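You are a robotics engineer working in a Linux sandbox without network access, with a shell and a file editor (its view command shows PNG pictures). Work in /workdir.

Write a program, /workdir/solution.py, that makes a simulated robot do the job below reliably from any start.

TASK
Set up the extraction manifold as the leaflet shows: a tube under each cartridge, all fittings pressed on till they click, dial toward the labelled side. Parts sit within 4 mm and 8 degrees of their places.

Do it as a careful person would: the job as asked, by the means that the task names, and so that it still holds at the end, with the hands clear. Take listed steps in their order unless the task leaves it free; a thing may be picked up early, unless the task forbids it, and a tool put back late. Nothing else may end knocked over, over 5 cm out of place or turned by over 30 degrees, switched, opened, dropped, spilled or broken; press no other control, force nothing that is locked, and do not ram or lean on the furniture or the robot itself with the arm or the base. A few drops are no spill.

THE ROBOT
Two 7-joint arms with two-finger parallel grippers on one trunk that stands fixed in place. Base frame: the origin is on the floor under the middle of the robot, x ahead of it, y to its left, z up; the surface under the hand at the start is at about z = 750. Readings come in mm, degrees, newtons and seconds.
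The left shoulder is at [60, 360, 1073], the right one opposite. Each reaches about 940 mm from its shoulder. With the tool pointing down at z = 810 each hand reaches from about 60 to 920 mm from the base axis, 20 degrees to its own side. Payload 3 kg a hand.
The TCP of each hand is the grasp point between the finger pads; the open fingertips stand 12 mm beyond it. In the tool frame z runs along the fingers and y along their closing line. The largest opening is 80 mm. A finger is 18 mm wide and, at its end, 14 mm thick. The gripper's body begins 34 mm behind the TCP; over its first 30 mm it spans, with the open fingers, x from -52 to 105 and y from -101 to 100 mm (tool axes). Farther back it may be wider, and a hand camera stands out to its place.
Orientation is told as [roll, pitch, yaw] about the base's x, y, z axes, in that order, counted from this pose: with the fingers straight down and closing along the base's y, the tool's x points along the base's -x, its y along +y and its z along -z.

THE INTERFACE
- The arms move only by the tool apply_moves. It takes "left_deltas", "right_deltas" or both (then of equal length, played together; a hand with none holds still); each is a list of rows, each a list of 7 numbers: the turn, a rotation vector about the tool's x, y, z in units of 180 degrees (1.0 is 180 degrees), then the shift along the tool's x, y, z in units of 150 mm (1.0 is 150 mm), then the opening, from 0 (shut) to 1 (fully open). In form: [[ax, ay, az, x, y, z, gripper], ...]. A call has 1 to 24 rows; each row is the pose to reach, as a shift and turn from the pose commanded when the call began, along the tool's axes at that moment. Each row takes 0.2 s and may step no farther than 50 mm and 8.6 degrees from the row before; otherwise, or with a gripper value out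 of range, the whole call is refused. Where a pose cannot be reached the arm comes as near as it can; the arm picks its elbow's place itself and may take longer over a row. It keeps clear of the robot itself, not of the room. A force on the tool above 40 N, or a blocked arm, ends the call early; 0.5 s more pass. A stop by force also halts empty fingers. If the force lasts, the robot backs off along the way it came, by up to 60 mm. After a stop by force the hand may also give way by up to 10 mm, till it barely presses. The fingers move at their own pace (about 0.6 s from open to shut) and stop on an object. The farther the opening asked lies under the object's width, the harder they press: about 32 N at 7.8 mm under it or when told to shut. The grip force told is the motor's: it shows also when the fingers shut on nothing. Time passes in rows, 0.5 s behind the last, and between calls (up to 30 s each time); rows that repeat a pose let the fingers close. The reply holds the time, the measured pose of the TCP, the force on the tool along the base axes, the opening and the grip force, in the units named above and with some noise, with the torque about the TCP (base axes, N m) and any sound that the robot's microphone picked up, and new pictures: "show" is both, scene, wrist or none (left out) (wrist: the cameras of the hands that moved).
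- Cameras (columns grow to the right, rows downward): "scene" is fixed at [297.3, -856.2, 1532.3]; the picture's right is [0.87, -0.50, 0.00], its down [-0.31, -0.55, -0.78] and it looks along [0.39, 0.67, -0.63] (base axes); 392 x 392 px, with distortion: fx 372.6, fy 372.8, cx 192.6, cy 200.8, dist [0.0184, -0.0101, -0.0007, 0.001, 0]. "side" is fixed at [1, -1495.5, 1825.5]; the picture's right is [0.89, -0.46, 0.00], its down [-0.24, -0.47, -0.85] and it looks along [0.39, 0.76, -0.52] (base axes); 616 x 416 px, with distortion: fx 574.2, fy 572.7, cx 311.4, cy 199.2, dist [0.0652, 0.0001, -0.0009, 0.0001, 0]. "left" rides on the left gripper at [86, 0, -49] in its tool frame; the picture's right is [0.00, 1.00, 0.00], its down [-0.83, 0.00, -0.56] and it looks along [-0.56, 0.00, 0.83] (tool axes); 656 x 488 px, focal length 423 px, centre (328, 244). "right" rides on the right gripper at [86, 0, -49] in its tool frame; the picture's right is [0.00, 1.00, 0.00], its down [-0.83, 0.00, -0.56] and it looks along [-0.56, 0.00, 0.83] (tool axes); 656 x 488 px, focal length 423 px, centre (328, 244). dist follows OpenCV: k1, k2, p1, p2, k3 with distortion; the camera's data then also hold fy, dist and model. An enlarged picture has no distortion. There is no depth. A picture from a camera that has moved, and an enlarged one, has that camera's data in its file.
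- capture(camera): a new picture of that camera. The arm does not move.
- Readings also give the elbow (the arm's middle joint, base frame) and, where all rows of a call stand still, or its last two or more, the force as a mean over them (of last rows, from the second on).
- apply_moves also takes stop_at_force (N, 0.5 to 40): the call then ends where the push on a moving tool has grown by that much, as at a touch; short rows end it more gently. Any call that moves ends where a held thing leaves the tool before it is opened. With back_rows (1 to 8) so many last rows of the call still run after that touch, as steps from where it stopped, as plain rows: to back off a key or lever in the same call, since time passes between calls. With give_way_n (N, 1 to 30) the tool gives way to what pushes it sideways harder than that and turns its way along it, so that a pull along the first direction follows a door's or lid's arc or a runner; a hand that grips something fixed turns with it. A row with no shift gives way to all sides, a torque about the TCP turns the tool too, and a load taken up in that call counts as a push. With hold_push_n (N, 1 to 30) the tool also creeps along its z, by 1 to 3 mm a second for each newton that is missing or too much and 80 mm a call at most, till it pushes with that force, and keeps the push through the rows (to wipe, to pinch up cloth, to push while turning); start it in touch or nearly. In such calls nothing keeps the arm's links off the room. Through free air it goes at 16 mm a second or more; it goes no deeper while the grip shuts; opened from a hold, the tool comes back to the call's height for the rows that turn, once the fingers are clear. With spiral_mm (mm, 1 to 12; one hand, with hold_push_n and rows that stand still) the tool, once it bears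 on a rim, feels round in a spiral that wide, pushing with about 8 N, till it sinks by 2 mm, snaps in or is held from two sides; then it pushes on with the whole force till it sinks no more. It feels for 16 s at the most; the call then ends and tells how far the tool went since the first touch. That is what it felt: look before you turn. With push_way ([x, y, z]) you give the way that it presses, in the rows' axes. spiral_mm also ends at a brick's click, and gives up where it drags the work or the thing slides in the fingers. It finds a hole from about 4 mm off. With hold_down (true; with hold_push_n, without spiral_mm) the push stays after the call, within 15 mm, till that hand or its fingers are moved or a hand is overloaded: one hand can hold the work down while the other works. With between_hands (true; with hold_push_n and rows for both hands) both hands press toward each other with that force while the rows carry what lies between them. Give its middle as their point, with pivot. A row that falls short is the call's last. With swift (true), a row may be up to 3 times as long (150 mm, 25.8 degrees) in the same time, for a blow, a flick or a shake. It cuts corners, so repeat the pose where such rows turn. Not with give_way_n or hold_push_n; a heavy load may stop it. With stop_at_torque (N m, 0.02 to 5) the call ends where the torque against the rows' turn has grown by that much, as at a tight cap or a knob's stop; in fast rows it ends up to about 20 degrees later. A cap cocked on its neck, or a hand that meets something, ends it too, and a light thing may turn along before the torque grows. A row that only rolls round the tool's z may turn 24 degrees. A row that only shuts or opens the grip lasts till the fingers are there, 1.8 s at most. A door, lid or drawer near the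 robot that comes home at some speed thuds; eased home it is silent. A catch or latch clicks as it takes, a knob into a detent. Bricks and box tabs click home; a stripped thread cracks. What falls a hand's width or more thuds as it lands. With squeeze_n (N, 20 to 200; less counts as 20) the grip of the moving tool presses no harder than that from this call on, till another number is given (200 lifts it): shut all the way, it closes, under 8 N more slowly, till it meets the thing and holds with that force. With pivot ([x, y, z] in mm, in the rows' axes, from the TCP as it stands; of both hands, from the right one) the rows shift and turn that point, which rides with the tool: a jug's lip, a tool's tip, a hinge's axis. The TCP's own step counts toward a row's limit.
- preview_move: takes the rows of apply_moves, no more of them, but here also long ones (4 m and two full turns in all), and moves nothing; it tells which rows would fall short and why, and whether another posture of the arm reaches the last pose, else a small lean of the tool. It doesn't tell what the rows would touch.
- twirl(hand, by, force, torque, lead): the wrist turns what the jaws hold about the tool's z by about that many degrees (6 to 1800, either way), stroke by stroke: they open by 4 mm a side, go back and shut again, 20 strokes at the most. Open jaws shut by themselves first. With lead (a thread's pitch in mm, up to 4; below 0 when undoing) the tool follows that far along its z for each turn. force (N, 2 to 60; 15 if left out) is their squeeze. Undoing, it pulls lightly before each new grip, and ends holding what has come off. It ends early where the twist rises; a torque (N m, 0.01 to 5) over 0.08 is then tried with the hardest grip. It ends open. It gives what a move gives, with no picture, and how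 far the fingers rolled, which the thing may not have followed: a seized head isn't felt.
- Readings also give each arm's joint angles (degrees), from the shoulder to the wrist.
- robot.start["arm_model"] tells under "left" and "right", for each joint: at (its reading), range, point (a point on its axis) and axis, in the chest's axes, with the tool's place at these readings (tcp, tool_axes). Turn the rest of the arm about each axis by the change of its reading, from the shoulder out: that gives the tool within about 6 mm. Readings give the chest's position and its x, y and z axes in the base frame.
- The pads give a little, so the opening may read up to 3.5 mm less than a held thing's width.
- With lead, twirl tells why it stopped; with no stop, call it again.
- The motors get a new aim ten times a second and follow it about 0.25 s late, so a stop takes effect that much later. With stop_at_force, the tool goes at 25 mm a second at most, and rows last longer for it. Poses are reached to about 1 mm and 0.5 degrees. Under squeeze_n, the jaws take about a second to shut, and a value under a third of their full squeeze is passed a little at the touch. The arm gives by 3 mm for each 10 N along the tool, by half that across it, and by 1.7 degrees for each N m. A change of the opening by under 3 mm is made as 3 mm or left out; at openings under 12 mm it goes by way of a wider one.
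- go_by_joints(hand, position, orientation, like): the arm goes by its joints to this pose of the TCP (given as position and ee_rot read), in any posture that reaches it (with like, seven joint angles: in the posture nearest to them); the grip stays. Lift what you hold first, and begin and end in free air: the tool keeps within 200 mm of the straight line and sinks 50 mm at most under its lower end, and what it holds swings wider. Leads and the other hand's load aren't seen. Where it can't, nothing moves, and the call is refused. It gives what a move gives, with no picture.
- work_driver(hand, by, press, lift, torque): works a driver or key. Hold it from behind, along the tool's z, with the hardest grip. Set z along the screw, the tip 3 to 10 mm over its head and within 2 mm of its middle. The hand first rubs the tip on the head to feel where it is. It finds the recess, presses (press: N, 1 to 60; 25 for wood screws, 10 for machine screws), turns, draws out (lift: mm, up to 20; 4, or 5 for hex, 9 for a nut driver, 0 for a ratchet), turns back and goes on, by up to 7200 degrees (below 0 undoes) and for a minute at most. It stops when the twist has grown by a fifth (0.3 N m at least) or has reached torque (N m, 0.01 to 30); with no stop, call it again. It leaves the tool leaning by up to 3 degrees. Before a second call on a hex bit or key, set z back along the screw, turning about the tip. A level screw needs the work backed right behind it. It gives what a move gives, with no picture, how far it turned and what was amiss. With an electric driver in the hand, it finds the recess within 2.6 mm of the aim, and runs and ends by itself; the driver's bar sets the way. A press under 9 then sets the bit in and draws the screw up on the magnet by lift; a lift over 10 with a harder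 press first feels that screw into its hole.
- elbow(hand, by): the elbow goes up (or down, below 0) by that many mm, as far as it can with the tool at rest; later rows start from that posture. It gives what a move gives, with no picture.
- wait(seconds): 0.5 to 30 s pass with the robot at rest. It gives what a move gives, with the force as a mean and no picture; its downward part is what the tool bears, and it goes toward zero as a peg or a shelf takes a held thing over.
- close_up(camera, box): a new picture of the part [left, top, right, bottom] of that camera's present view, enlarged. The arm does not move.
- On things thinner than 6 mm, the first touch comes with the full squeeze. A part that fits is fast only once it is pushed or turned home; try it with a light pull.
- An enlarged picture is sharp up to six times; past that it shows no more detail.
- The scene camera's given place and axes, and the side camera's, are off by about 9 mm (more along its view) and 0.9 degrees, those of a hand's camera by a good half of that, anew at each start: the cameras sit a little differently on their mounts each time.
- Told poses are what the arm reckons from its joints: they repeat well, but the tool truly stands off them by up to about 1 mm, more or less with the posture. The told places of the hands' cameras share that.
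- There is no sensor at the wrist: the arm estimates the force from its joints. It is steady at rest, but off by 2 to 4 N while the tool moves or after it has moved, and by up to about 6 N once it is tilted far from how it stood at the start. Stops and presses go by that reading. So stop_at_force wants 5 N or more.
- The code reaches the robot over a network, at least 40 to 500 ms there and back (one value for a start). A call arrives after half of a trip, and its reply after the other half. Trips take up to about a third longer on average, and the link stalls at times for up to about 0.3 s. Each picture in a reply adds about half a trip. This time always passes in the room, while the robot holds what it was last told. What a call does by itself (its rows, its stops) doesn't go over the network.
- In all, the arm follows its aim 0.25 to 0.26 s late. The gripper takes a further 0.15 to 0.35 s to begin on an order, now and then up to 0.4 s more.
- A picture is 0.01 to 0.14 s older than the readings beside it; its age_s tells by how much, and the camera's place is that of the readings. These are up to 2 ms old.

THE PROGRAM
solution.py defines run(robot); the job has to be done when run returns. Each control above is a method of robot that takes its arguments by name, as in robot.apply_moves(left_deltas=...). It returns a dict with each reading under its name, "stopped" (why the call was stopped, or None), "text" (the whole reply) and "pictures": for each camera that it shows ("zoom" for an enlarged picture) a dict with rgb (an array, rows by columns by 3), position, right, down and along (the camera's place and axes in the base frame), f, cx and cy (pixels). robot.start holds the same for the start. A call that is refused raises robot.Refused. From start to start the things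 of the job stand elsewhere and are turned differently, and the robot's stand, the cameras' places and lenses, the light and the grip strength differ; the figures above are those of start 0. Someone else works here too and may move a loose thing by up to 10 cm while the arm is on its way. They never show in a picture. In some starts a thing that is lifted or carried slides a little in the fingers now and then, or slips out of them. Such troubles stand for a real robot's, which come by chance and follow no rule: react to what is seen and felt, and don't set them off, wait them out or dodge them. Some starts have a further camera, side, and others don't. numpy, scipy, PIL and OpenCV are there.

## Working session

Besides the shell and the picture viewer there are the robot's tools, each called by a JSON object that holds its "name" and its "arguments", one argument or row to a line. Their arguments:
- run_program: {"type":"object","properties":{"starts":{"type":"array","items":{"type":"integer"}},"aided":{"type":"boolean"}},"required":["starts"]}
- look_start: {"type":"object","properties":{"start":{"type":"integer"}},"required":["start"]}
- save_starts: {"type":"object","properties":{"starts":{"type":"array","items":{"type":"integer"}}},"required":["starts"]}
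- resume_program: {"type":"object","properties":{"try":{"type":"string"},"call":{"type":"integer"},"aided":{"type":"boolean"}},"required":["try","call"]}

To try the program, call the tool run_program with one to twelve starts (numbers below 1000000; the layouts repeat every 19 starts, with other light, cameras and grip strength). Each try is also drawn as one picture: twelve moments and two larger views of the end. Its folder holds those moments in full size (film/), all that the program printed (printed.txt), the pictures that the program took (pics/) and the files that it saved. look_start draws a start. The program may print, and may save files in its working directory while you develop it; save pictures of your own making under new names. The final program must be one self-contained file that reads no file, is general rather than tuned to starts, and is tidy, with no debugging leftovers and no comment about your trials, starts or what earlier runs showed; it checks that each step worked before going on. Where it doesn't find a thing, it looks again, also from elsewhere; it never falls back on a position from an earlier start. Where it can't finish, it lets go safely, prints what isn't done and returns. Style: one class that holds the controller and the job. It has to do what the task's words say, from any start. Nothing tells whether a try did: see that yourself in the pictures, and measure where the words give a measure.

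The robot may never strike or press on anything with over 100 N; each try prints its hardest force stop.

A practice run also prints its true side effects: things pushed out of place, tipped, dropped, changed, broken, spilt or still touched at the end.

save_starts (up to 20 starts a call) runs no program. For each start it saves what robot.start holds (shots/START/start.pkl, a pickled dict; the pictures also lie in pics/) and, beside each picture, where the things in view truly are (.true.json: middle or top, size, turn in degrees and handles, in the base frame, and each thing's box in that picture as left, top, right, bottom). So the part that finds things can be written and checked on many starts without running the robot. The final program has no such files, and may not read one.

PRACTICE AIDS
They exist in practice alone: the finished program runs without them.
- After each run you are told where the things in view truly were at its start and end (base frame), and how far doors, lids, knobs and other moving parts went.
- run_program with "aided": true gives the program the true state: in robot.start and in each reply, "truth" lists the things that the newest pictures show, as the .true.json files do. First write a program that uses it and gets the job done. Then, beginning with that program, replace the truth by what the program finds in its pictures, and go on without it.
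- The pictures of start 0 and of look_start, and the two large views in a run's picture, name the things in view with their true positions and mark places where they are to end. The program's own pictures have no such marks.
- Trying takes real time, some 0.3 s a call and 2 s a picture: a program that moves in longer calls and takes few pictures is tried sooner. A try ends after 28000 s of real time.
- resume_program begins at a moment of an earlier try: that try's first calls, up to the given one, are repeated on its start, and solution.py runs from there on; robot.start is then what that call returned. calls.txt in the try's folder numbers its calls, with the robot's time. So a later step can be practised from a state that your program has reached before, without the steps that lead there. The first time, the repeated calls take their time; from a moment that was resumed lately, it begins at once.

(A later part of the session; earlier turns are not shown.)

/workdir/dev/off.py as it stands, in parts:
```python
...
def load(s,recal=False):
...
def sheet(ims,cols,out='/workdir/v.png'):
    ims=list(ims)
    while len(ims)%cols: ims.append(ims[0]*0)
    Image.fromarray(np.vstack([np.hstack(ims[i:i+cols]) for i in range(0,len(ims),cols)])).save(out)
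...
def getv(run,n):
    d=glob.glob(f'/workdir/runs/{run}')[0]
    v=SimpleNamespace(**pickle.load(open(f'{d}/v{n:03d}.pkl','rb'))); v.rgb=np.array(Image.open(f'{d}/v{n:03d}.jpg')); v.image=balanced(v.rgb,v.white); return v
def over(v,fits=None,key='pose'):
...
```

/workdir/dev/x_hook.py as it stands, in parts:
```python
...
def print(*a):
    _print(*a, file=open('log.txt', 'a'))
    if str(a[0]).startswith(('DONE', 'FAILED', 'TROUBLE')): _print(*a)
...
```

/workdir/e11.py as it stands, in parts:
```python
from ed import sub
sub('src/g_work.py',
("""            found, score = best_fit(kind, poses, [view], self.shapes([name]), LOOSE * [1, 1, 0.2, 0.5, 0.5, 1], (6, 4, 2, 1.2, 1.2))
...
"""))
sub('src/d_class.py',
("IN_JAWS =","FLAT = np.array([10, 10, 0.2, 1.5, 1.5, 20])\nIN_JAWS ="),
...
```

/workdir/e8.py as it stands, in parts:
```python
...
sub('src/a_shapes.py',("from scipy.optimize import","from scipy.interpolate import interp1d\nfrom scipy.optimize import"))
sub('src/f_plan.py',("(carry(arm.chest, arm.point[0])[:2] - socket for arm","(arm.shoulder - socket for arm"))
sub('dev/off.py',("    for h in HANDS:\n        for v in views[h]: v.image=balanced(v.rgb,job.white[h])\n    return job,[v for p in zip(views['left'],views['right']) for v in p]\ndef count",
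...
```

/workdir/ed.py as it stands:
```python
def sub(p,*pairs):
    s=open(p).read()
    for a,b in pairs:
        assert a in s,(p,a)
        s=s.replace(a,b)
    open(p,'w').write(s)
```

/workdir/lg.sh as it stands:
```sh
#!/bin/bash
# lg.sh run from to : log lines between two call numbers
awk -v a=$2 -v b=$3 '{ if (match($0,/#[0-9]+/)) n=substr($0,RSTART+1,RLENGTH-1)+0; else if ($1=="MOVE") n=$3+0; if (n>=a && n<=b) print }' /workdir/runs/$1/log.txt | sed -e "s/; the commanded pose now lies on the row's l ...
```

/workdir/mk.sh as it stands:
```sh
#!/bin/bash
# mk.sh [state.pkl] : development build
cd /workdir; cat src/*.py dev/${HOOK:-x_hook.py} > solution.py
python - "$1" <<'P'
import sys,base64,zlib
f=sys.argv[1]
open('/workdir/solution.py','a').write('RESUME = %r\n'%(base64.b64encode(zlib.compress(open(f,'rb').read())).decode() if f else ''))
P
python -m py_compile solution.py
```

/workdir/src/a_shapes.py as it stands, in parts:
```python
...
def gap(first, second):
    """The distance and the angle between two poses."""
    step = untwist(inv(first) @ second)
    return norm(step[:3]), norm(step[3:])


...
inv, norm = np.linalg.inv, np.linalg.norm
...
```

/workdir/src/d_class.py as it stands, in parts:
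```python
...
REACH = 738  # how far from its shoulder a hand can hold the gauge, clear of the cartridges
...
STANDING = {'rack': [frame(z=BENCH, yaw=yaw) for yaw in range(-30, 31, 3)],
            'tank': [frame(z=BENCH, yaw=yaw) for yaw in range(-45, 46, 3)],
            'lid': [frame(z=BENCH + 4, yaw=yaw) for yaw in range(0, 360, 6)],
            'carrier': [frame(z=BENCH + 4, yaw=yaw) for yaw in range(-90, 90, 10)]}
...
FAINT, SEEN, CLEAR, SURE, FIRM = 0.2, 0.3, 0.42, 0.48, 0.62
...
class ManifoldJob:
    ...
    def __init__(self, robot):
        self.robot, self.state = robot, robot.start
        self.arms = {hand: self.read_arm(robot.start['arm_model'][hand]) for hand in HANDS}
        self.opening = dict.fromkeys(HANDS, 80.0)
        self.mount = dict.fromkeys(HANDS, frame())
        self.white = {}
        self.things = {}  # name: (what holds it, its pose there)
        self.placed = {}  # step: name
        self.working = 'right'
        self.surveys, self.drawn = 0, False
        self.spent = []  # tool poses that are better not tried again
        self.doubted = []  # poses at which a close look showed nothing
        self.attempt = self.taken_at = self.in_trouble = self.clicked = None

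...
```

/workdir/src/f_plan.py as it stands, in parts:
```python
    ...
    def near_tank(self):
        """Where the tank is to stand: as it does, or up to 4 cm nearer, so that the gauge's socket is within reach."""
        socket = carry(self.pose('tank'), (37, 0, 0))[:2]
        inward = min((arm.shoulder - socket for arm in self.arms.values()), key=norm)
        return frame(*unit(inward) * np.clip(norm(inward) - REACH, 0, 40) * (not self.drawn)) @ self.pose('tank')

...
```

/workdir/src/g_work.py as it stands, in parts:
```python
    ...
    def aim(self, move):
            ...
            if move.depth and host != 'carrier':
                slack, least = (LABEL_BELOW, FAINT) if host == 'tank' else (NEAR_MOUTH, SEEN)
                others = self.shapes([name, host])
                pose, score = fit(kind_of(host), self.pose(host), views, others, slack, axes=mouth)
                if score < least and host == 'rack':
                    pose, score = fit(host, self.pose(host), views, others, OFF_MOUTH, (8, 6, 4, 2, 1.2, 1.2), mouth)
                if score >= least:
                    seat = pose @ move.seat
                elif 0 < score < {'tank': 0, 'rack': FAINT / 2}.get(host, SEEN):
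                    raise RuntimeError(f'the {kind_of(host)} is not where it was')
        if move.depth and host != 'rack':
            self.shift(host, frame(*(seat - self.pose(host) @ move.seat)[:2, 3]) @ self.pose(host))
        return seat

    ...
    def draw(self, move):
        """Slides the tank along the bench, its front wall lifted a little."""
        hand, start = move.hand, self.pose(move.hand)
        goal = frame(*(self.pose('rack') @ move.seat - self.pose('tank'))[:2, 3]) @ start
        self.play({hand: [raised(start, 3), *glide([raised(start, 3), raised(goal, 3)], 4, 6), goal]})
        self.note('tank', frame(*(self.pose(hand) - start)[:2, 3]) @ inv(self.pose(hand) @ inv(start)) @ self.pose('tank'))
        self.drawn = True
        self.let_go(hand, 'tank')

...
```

View /workdir/runs/026_start160/film.png

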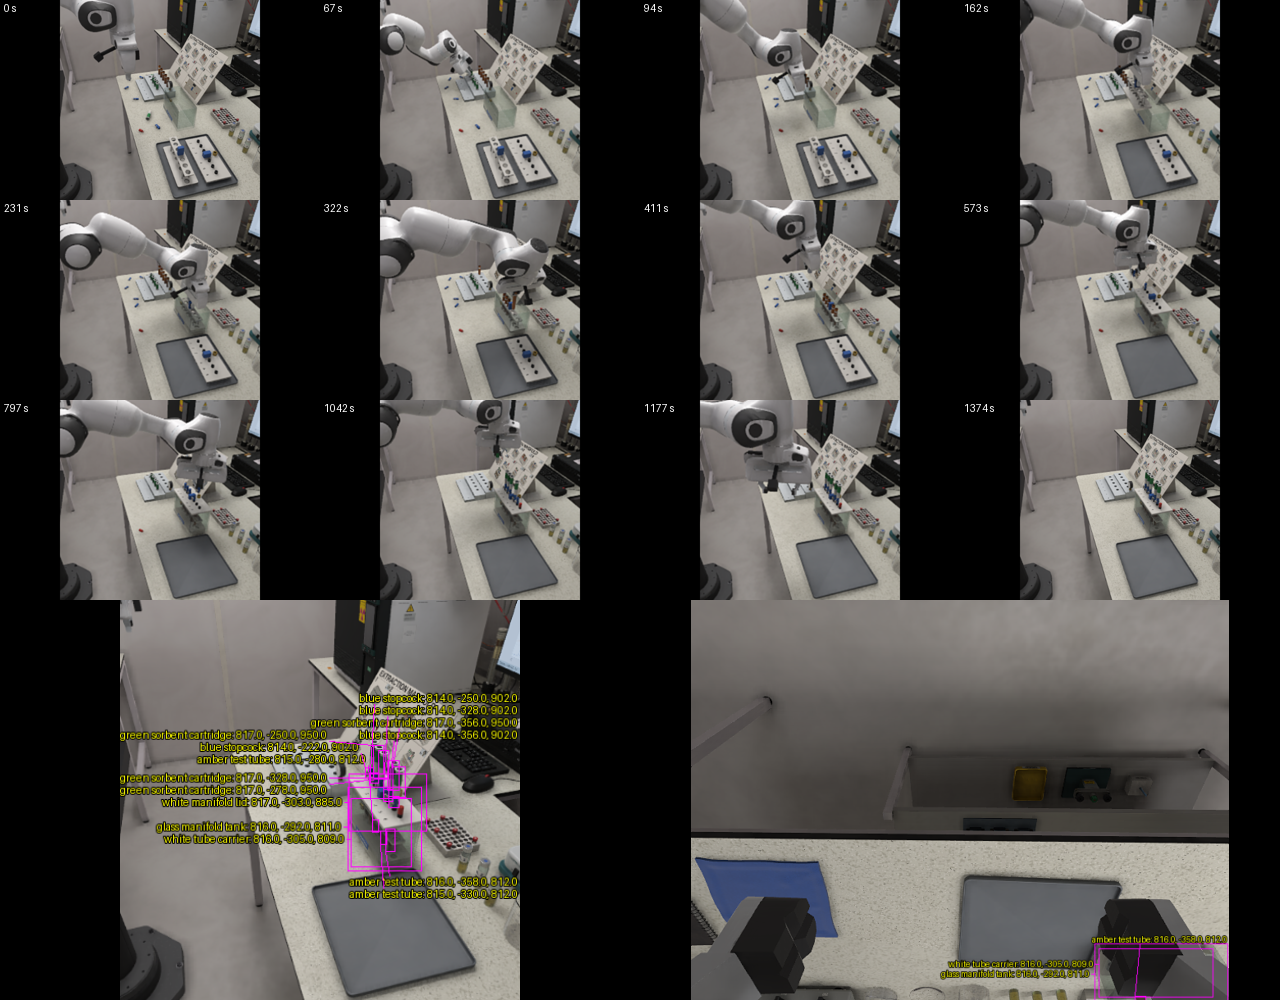

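```bash
cd /workdir && export OMP_NUM_THREADS=1 && cat > n8.py <<'E'
exec(open('/workdir/dev/off.py').read())
n=0
for d in sorted(glob.glob('runs/01[5-9]_*')+glob.glob('runs/02[0-9]_*')):
    S=sorted(glob.glob(d+'/state*.pkl')); last=None; n+=bool(S)
    for f in S:
        try: st=pickle.load(open(f,'rb'))[1]
        except Exception as e: continue
        T=st['things']; now={k:T[k][1] for k in STANDING if k in T and T[k][0] is None}
        for k in now:
            if last and k in last and gap(now[k],last[k])[0]>12 and not (k=='tank' and st.get('drawn') and not ldrawn):
                print(d[5:],f[-8:-4],'step',len(st['placed']),k,(now[k]-last[k])[:2,3],'turn %.0f'%gap(now[k],last[k])[1],'to',now[k][:2,3])
        last=now; ldrawn=st.get('drawn')
print(n)
E
python n8.py
```

```text
015_start3 0155 step 7 tank [8333.28  166.6 ] turn 2 to [9000.    0.]
015_start3 0206 step 7 tank [-8332.25  -164.05] turn 1 to [ 667.75 -164.05]
015_start3 0240 step 7 tank [8332.25  164.05] turn 1 to [9000.    0.]
022_start121 0057 step 0 tank [46.15 46.24] turn 0 to [ 766.83 -237.76]
026_start160 0102 step 0 tank [ 61.26 -39.85] turn 0 to [ 815.26 -303.46]
69
```

```bash
cd /workdir && for d in runs/02[2-6]_*; do grep -A1 -E "fit v[0-9]+ (carrier|lid) " $d/log.txt | grep -E "fit v[0-9]+ tank" | awk '{printf "%s ", $4}'; echo -n "| "; done | fold -w 200; echo; grep -n "'tank':" -A8 src/a_shapes.py | head -30
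```

```text
0.38 0.38 0.40 0.40 | 0.44 0.46 0.36 0.32 | 0.39 0.37 0.49 0.50 | 0.33 0.34 0.44 0.48 | 0.36 0.36 0.41 0.37 | 0.34 0.31 0.33 0.32 | 0.25 0.23 0.31 0.30 | 0.29 0.28 0.33 0.34 | 0.35 0.35 0.42 0.46 | 0.
33 0.35 0.40 0.48 | 0.43 0.40 0.46 0.51 | 0.35 0.34 0.43 0.43 | | 0.31 0.30 0.38 0.44 | 0.33 0.34 0.27 0.28 | 0.31 0.27 0.26 0.29 | 0.41 0.43 0.37 0.37 | 0.42 0.38 0.43 0.38 | 0.38 0.38 0.40 0.43 | 0.
38 0.33 0.42 0.46 | 0.34 0.33 0.17 0.17 0.50 0.44 0.29 0.29 0.34 0.31 | 0.36 0.39 0.47 0.48 | 0.36 0.32 0.44 0.42 | 0.34 0.33 0.44 0.47 | 0.26 0.33 0.32 0.32 | 0.39 0.39 0.51 0.53 | 0.24 0.26 0.31 0.2
6 | 0.35 0.36 0.43 0.42 | 0.34 0.36 0.28 0.31 | 0.37 0.30 0.30 0.35 | 0.41 0.46 0.40 0.42 | 0.26 0.21 0.34 0.31 | 0.37 0.33 0.48 0.44 | 0.34 0.41 0.36 0.36 | 0.33 0.34 0.38 0.36 | 0.37 0.38 0.50 0.55 
| 0.45 0.39 0.42 0.38 | 0.31 0.35 0.46 0.43 | 0.33 0.32 0.45 0.45 | 0.33 0.33 0.45 0.45 | 0.38 0.38 0.39 0.39 | 0.02 0.02 0.42 0.47 0.41 0.41 | 0.37 0.46 0.59 0.61 | 
128:    'tank': [box('blue', (-47.6, -47.5), (-40, 40), (11.6, 30.4)),
129-             rod('brass', 6.7, (104.9, 111), frame(z=30, roll=-90)), rod('brass', 3.7, (111, 126.6), frame(z=30, roll=-90)),
130-             *(box('glass', x, (-105, 105), (0, 122)) for x in ((-47.5, -42.5), (42.5, 47.5))),
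131-             *(box('glass', (-47.5, 47.5), y, (0, 122)) for y in ((-105, -100), (100, 105)))],
132-    'rack': [box('grey', (-27, 33), (-19.5, 231), (0, 13)), box('grey', (33, 98), (-19.5, 231), (0, 33.5)),
133-             box('grey', (98, 170), (-19.5, 231), (0, 44)),
134-             *(hole('dark', 2.4, *seat[:2, 3], 13) for seat in RACK_SEATS['stopcock']),
135-             *(hole('dark', 9, *seat[:2, 3], 33.5) for seat in RACK_SEATS['cartridge']),
136-             *(hole('dark', 9, *seat[:2, 3], 44) for seat in RACK_SEATS['tube'])],
```

```bash
cd /workdir && export OMP_NUM_THREADS=1 && cat > e12.py <<'E'
from ed import sub
sub('src/g_work.py',
("elif 0 < score < {'tank': 0, 'rack': FAINT / 2}.get(host, SEEN):","elif 0 < score < (FAINT / 2 if host in ('tank', 'rack') else SEEN):"),
("        self.drawn = True\n",""))
sub('src/d_class.py',("self.surveys, self.drawn = 0, False","self.surveys = 0"))
sub('src/f_plan.py',("as it does, or up to 4 cm nearer, so that the gauge's socket is within reach.","as it does, or just so much nearer that the gauge's socket is within reach."),
("np.clip(norm(inward) - REACH, 0, 40) * (not self.drawn))","max(0, norm(inward) - REACH))"))
E
python e12.py; grep -n drawn src/*.py; W=150 ./lg.sh 026_start159 330 341 | grep -v "joints \["; W=150 ./lg.sh 026_start166 104 112 | grep -v "joints \["; W=150 ./lg.sh 026_start166 300 352 | grep -v "joints \[" | grep -v "o7[0-9]\.\|o80"; grep -c refused runs/026_*/log.txt
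```

```text
src/d_class.py:176:        """The tool pose taken up to each height, drawn toward the shoulder as far as the reach asks, and its postures."""
 #330 t627 r n24 {F24} p[ 721.7 -308. 921.4] F[1.8 1.4 4. ] o11.2 g36 stopped in row 22: FORCE {'heard': 'snap', 'T': [-0.38, 0.5, 0.19]}
 #331 t628 r n1 p[ 720.7 -308.6 920.3] F[0.6 0.8 0.7] o34.2 g0 
 #332 t630 r n4 p[ 720.5 -308.2 965.7] F[0.7 1.3 0.4] o34.2 g0 
 fit v333 stopcock 0.81 d[ 0.3 -0.3 0.3] r[ 0.5 -0.7 1.3]
MOVE call 333 t630 step 11: stopcock 3 right 120/-0>-150/-11 to rack [-60.7 -33.7 6. ] cost 1.4 
 #334 t634 r n3 sw p[ 720.5 -308.2 1063.5] F[ 3.3 -0.8 -1.7] o22.2 g0 
 #335 t637 r go_by n0 p[ 523.3 174.8 1062.7] F[1.9 1. 0.4] o22.2 g0 
 #336 t639 r n6 sw p[524.6 175.5 823.4] F[-0.8 0.8 2.6] o22.2 g0 
 fit v337 stopcock 0.73 d[ 0.8 -1.4 -0.1] r[0.2 0.1 1.1]
 #338 t641 r n3 p[523.3 172.9 787.4] F[-0.7 0.7 -0.8] o22.2 g0 
 #339 t643 r n5 {F10} p[524. 173.1 766.6] F[0.4 1.1 1.9] o22.2 g0 stopped in row 5: FORCE 
 #340 t644 r n3 p[523.2 172.6 823.2] F[ 2.6 1.3 -0.3] o22.2 g0 
TROUBLE step 11 call 340 the hand met something on its way to the stopcock
 #341 t650 r n24 sw p[ 276.5 -678.2 1100.3] F[-0.9 2.6 -0.5] o22.2 g0 
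 #105 t209 r n12 sw p[ 687.2 -478.1 904.4] F[ 0. -0.3 1.1] o23.8 g0 
 fit v106 carrier 0.83 d[ 0.3 0.3 -0. ] r[-0. -0. -0.]
 #107 t210 r n3 p[ 686.7 -477.4 870. ] F[0. 0. 1.] o23.8 g0 
 #108 t212 r n5 {F10} p[ 686.4 -477.4 843.3] F[ 0. -0.4 1.6] o23.8 g0 
 #109 t213 r n1 p[ 686.4 -477.4 843.3] F[ 0.2 -0.4 1.4] o14.0 g37 
 #110 t215 r n23 sw p[ 686. -477.7 941.4] F[-0.2 1.1 0.1] o0.0 g29 stopped in row 5: the held thing left the tool 
TROUBLE step 0 call 110 a thing has slipped out of the jaws
 #111 t216 r n1 p[ 686.1 -477.4 941.4] F[0.9 1.2 1.4] o0.0 g29 
 #112 t220 r n16 sw p[ 249.4 -679.9 1099.9] F[ 0.7 0.9 -0.4] o0.0 g29 
 #301 t564 r n4 sw p[ 641.9 -102.2 1021.4] F[ 0. 0.7 -0.9] o25.7 g0 
 #302 t567 r go_by n0 p[ 793.2 -435.6 1020.8] F[-1. 0.5 1.3] o25.7 g0 
 #303 t568 r n5 sw p[ 793.1 -436.2 856.5] F[ 1.6 -0.4 1. ] o25.7 g0 
 fit v304 lid 0.80 d[ 0.6 1. -0. ] r[0. 0. 0.]
 #305 t570 r n3 p[ 793.5 -434.7 820.8] F[ 1.3 -1.3 -0.3] o25.7 g0 
 #306 t572 r n5 {F10} p[ 792.8 -434.7 795.4] F[ 0.1 -1.6 -0.3] o25.7 g0 
 #307 t573 r n1 p[ 792.9 -434.8 795.5] F[-0.6 -0.4 0.9] o17.9 g36 
 #308 t574 r n21 sw p[ 793.7 -434.6 891.9] F[-0.6 -1.7 0.5] o0.0 g29 stopped in row 5: the held thing left the tool 
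TROUBLE step 6 call 308 a thing has slipped out of the jaws
 #309 t575 r n1 p[ 793.7 -434.6 891.9] F[ 0.7 -1. 0.8] o0.0 g29 
 #310 t580 r n19 sw p[ 250.4 -679.3 1100.9] F[0. 0.2 0.3] o0.0 g28 
 found {'tube': 5, 'cartridge': 5, 'stopcock': 5, 'plug': 1, 'gauge': 1, 'rack': 1, 'tank': 1, 'lid': 1, 'carrier': 1}
MOVE call 325 t605 step 6: lid right 21/-16>-2/-16 to tank [ 0. 0. 113.] cost 0.9 
 #326 t621 r n15 sw p[ 639. -102.8 899.9] F[ 0.4 -1.3 1.3] o26.1 g0 
 fit v327 tank 0.80 d[-1.2 3. 0. ] r[-0. -0. 0.2]
 #328 t625 r n13 sw p[ 776.8 -441.9 857.3] F[-1.4 -0.4 2.7] o26.1 g0 
 fit v329 lid 0.88 d[1. 1.5 0. ] r[-0. -0. 0.]
 #330 t626 r n3 p[ 788.3 -437.1 820.8] F[ 1.5 -1.5 -0.2] o26.1 g0 
 #331 t628 r n5 {F10} p[ 794.4 -434.4 798.6] F[-1. -1.1 1.4] o26.1 g0 
 #332 t629 r n1 p[ 794.2 -434.3 798.6] F[-1.5 -1.1 1.3] o17.6 g37 
 #333 t631 r n8 sw p[ 794.7 -433.9 958.4] F[ 2.1 -0.2 -2.2] o17.6 g37 
 #334 t633 r go_by n0 p[ 764.5 -303.6 957.9] F[-0.6 0.8 -1.5] o17.6 g37 
 #335 t634 r go_by n0 p[ 736.3 -172.8 958.4] F[-0.8 0.8 -3.2] o17.6 g37 
 #336 t635 r n2 sw p[ 735.6 -172.2 934.4] F[ 0.3 -0.4 -0.6] o17.6 g38 
 fit v337 lid 0.82 d[ 0.3 -0.2 -0.1] r[-0.1 -0.3 -0.1]
 fit v337 tank 0.59 d[-0.2 -0. -0. ] r[-0. 0. 0.]
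 #338 t637 r n2 p[ 735.8 -173.4 920.5] F[-0.9 0.3 -0.8] o17.6 g37 
 fit v339 lid 0.83 d[-0. 0.2 0.6] r[ 0.1 -0.2 0.4]
 fit v339 tank 0.61 d[-0.1 -0. -0. ] r[-0. 0. -0.]
 #340 t638 r n3 p[ 736.5 -172.3 912.9] F[-0.8 0.8 -2. ] o17.6 g37 
 #341 t639 r n1 p[ 736.7 -172.3 908.5] F[ 1.5 0.8 -0.3] o17.6 g37 
 #342 t640 r n1 p[ 736.5 -172.3 907.7] F[ 1. 0.2 -0.5] o40.6 g0 
 #343 t641 r n4 p[ 736.6 -172.4 952.9] F[1.2 1.7 0.1] o40.6 g0 
 fit v344 lid 0.66 d[1.5 0.3 0.1] r[ 0. -0. -0.3]
MOVE call 344 t641 step 7: stopcock 2 left -136/51>-17/-38 to rack [0. 0. 5.] cost 1.1 
 #345 t647 r n20 sw p[ 250.7 -680.9 1101.6] F[ 1.5 -0.1 1.5] o40.6 g0 
 #346 t648 l n1 sw p[ 250.2 660.5 1099.8] F[ 0.9 -0.7 -1.3] o21.4 g0 
 refused go_by_joints it found no way there; nothing moved [ 61.2 26.5 -6.1 90.6 -48.5 79.2 -63.9]
 #347 t651 l go_by n0 p[ 563.2 443.2 1107.2] F[ 0.3 -1.8 0.3] o21.4 g0 
 #348 t653 l go_by n0 p[ 541.2 -98.2 1058.2] F[ 0. -2.7 -1.8] o21.4 g0 
 #349 t655 l n7 sw p[540.4 -98. 802.4] F[ 0.6 -1.7 -0.1] o21.4 g0 
 fit v350 stopcock 0.01 d[-0.6 0.7 0. ] r[43.1 41.8 -0.2]
 fit v350 stopcock 0.01 d[-9.3 -9.9 -0. ] r[43.5 41.4 -1.3]
TROUBLE step 7 call 350 the stopcock is not where it should be
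 #351 t659 l n8 sw p[ 540.4 -97.1 1058.2] F[ 0.5 -0.4 -1.5] o21.4 g0 
 #352 t663 l go_by n0 p[ 249.9 660.2 1100.8] F[ 2. -0.8 -1.1] o21.4 g0 
runs/026_start150/log.txt:1
runs/026_start152/log.txt:0
runs/026_start156/log.txt:0
runs/026_start159/log.txt:0
runs/026_start160/log.txt:0
runs/026_start166/log.txt:1
```

```bash
cd /workdir && export OMP_NUM_THREADS=1 && W=150 ./lg.sh 026_start159 355 375 | grep -v "joints \[" | grep -v "o7[0-9]\.\|o80" | head -16; python - <<'E'
from PIL import Image
import numpy as np
exec(open('/workdir/dev/off.py').read())
ims=[cv2.resize(over(getv('026_start159',337)),(560,400))]
for s in (156,159,150,152,166):
    f=np.array(Image.open(f'runs/026_start{s}/film.png').convert('RGB'))
    fs=sorted(glob.glob(f'runs/026_start{s}/film/*'))
    if s==156: print(fs)
    im=np.array(Image.open(fs[11]).convert('RGB')); h,w=im.shape[:2]
    ims.append(cv2.resize(im[h//6:h*3//4,w//6:w*5//6],(560,400),interpolation=cv2.INTER_CUBIC))
sheet(ims,3)
E
```

```text
 found {'tube': 5, 'cartridge': 5, 'stopcock': 5, 'plug': 1, 'gauge': 1, 'rack': 1, 'tank': 1, 'lid': 1, 'carrier': 1}
MOVE call 355 t682 step 11: stopcock 3 left 122/51>-31/-39 to rack [0. 0. 5.] cost 2.6 
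 #357 t687 l n1 sw p[ 251.3 660.1 1098. ] F[ 0.9 -0.1 -1.8] o22.2 g0 
 #358 t690 l go_by n0 p[ 500. 214.3 1073.2] F[ 0.3 1.5 -2.2] o22.2 g0 
 #359 t693 l n7 sw p[499.3 215.2 802.8] F[-0.6 1.1 -1.4] o22.2 g0 
 fit v360 stopcock 0.80 d[-0.5 -0.3 -0. ] r[-0.7 1.4 -0.6]
 #361 t694 l n3 p[514.2 191.8 781.5] F[ 0. -0.1 -3.5] o22.2 g0 
 #362 t696 l n5 {F10} p[523.8 175.7 765.2] F[ 0.5 -0.1 -2.1] o22.2 g0 
 #363 t698 l n1 p[524.1 175.2 765.5] F[-0.8 -0.3 -1.1] o10.8 g36 
 #364 t699 l n3 sw p[524. 175.7 820.5] F[-0.4 0.3 -2.3] o10.8 g36 
 #365 t701 l go_by n0 p[544.2 116.6 826.3] F[-0.7 0.7 -2.4] o10.8 g36 
 #366 t703 l go_by n0 p[564.2 57. 831.5] F[ 0. 0.5 -2.2] o10.8 g36 
 #367 t704 l go_by n0 p[584.9 -1.2 837.7] F[-0.3 0. -3. ] o10.8 g36 
 #368 t706 l go_by n0 p[604.8 -60.7 842.9] F[-1. -0.4 -1.1] o10.8 g36 
 #369 t707 l n1 sw p[604.2 -61.9 843.6] F[-2.3 0.1 -2.7] o10.8 g36 
 fit v370 stopcock 0.73 d[-0.2 -0.2 0.7] r[-0.8 -0.1 -0.3]
['runs/026_start156/film/00_0s.png', 'runs/026_start156/film/01_55s.png', 'runs/026_start156/film/02_83s.png', 'runs/026_start156/film/03_125s.png', 'runs/026_start156/film/04_157s.png', 'runs/026_start156/film/05_227s.png', 'runs/026_start156/film/06_285s.png', 'runs/026_start156/film/07_393s.png', 'runs/026_start156/film/08_492s.png', 'runs/026_start156/film/09_683s.png', 'runs/026_start156/film/10_802s.png', 'runs/026_start156/film/11_917s.png']
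```

View /workdir/v.png

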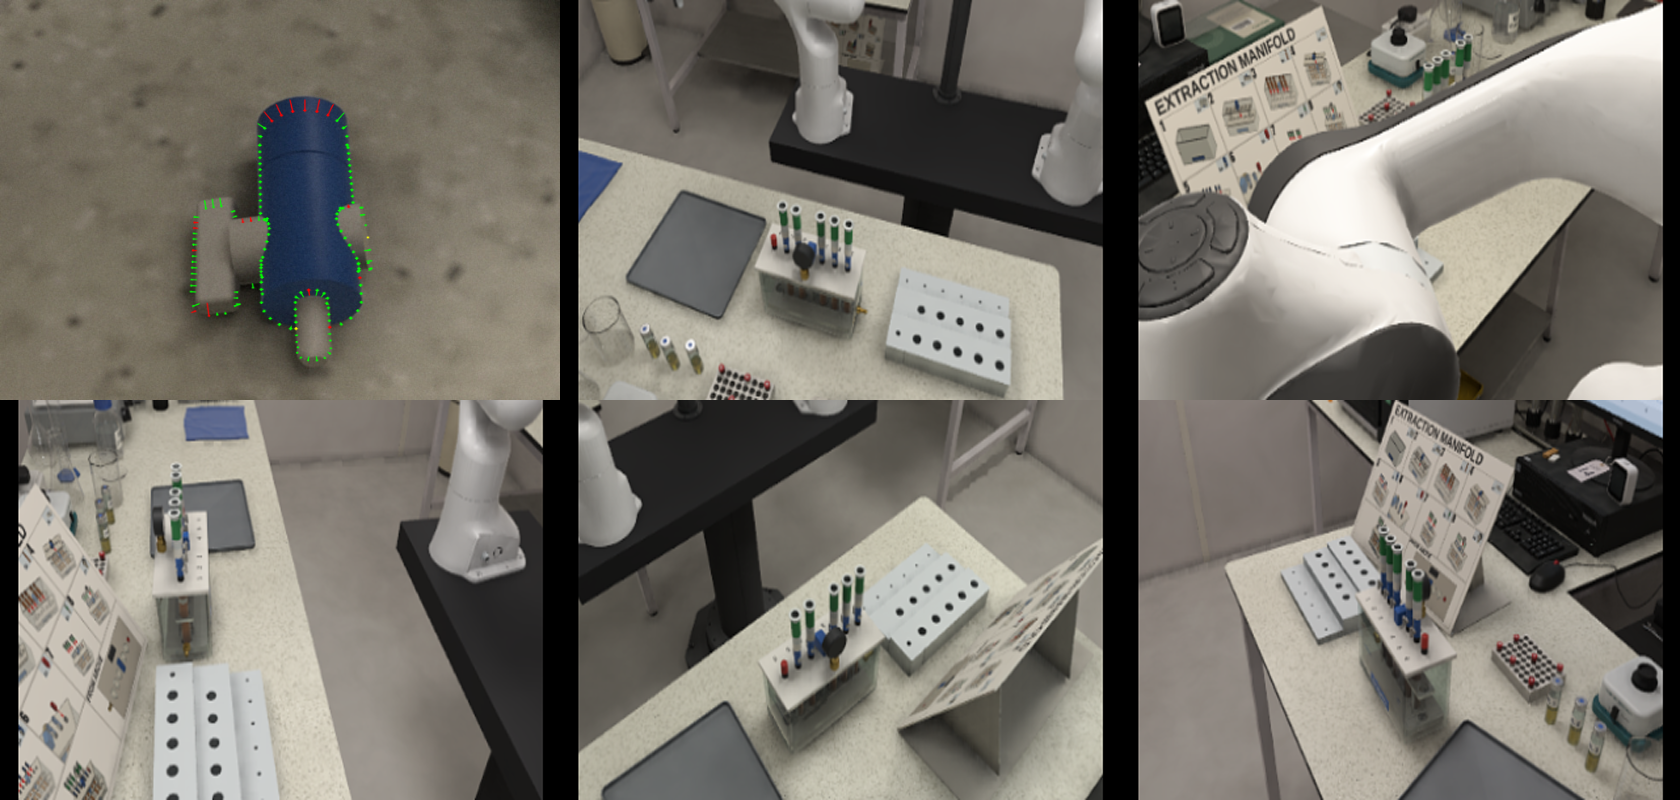

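```bash
cd /workdir && ./mk.sh && rm -rf src_026 && cp -r src src_026
```

```text
(no output)
```

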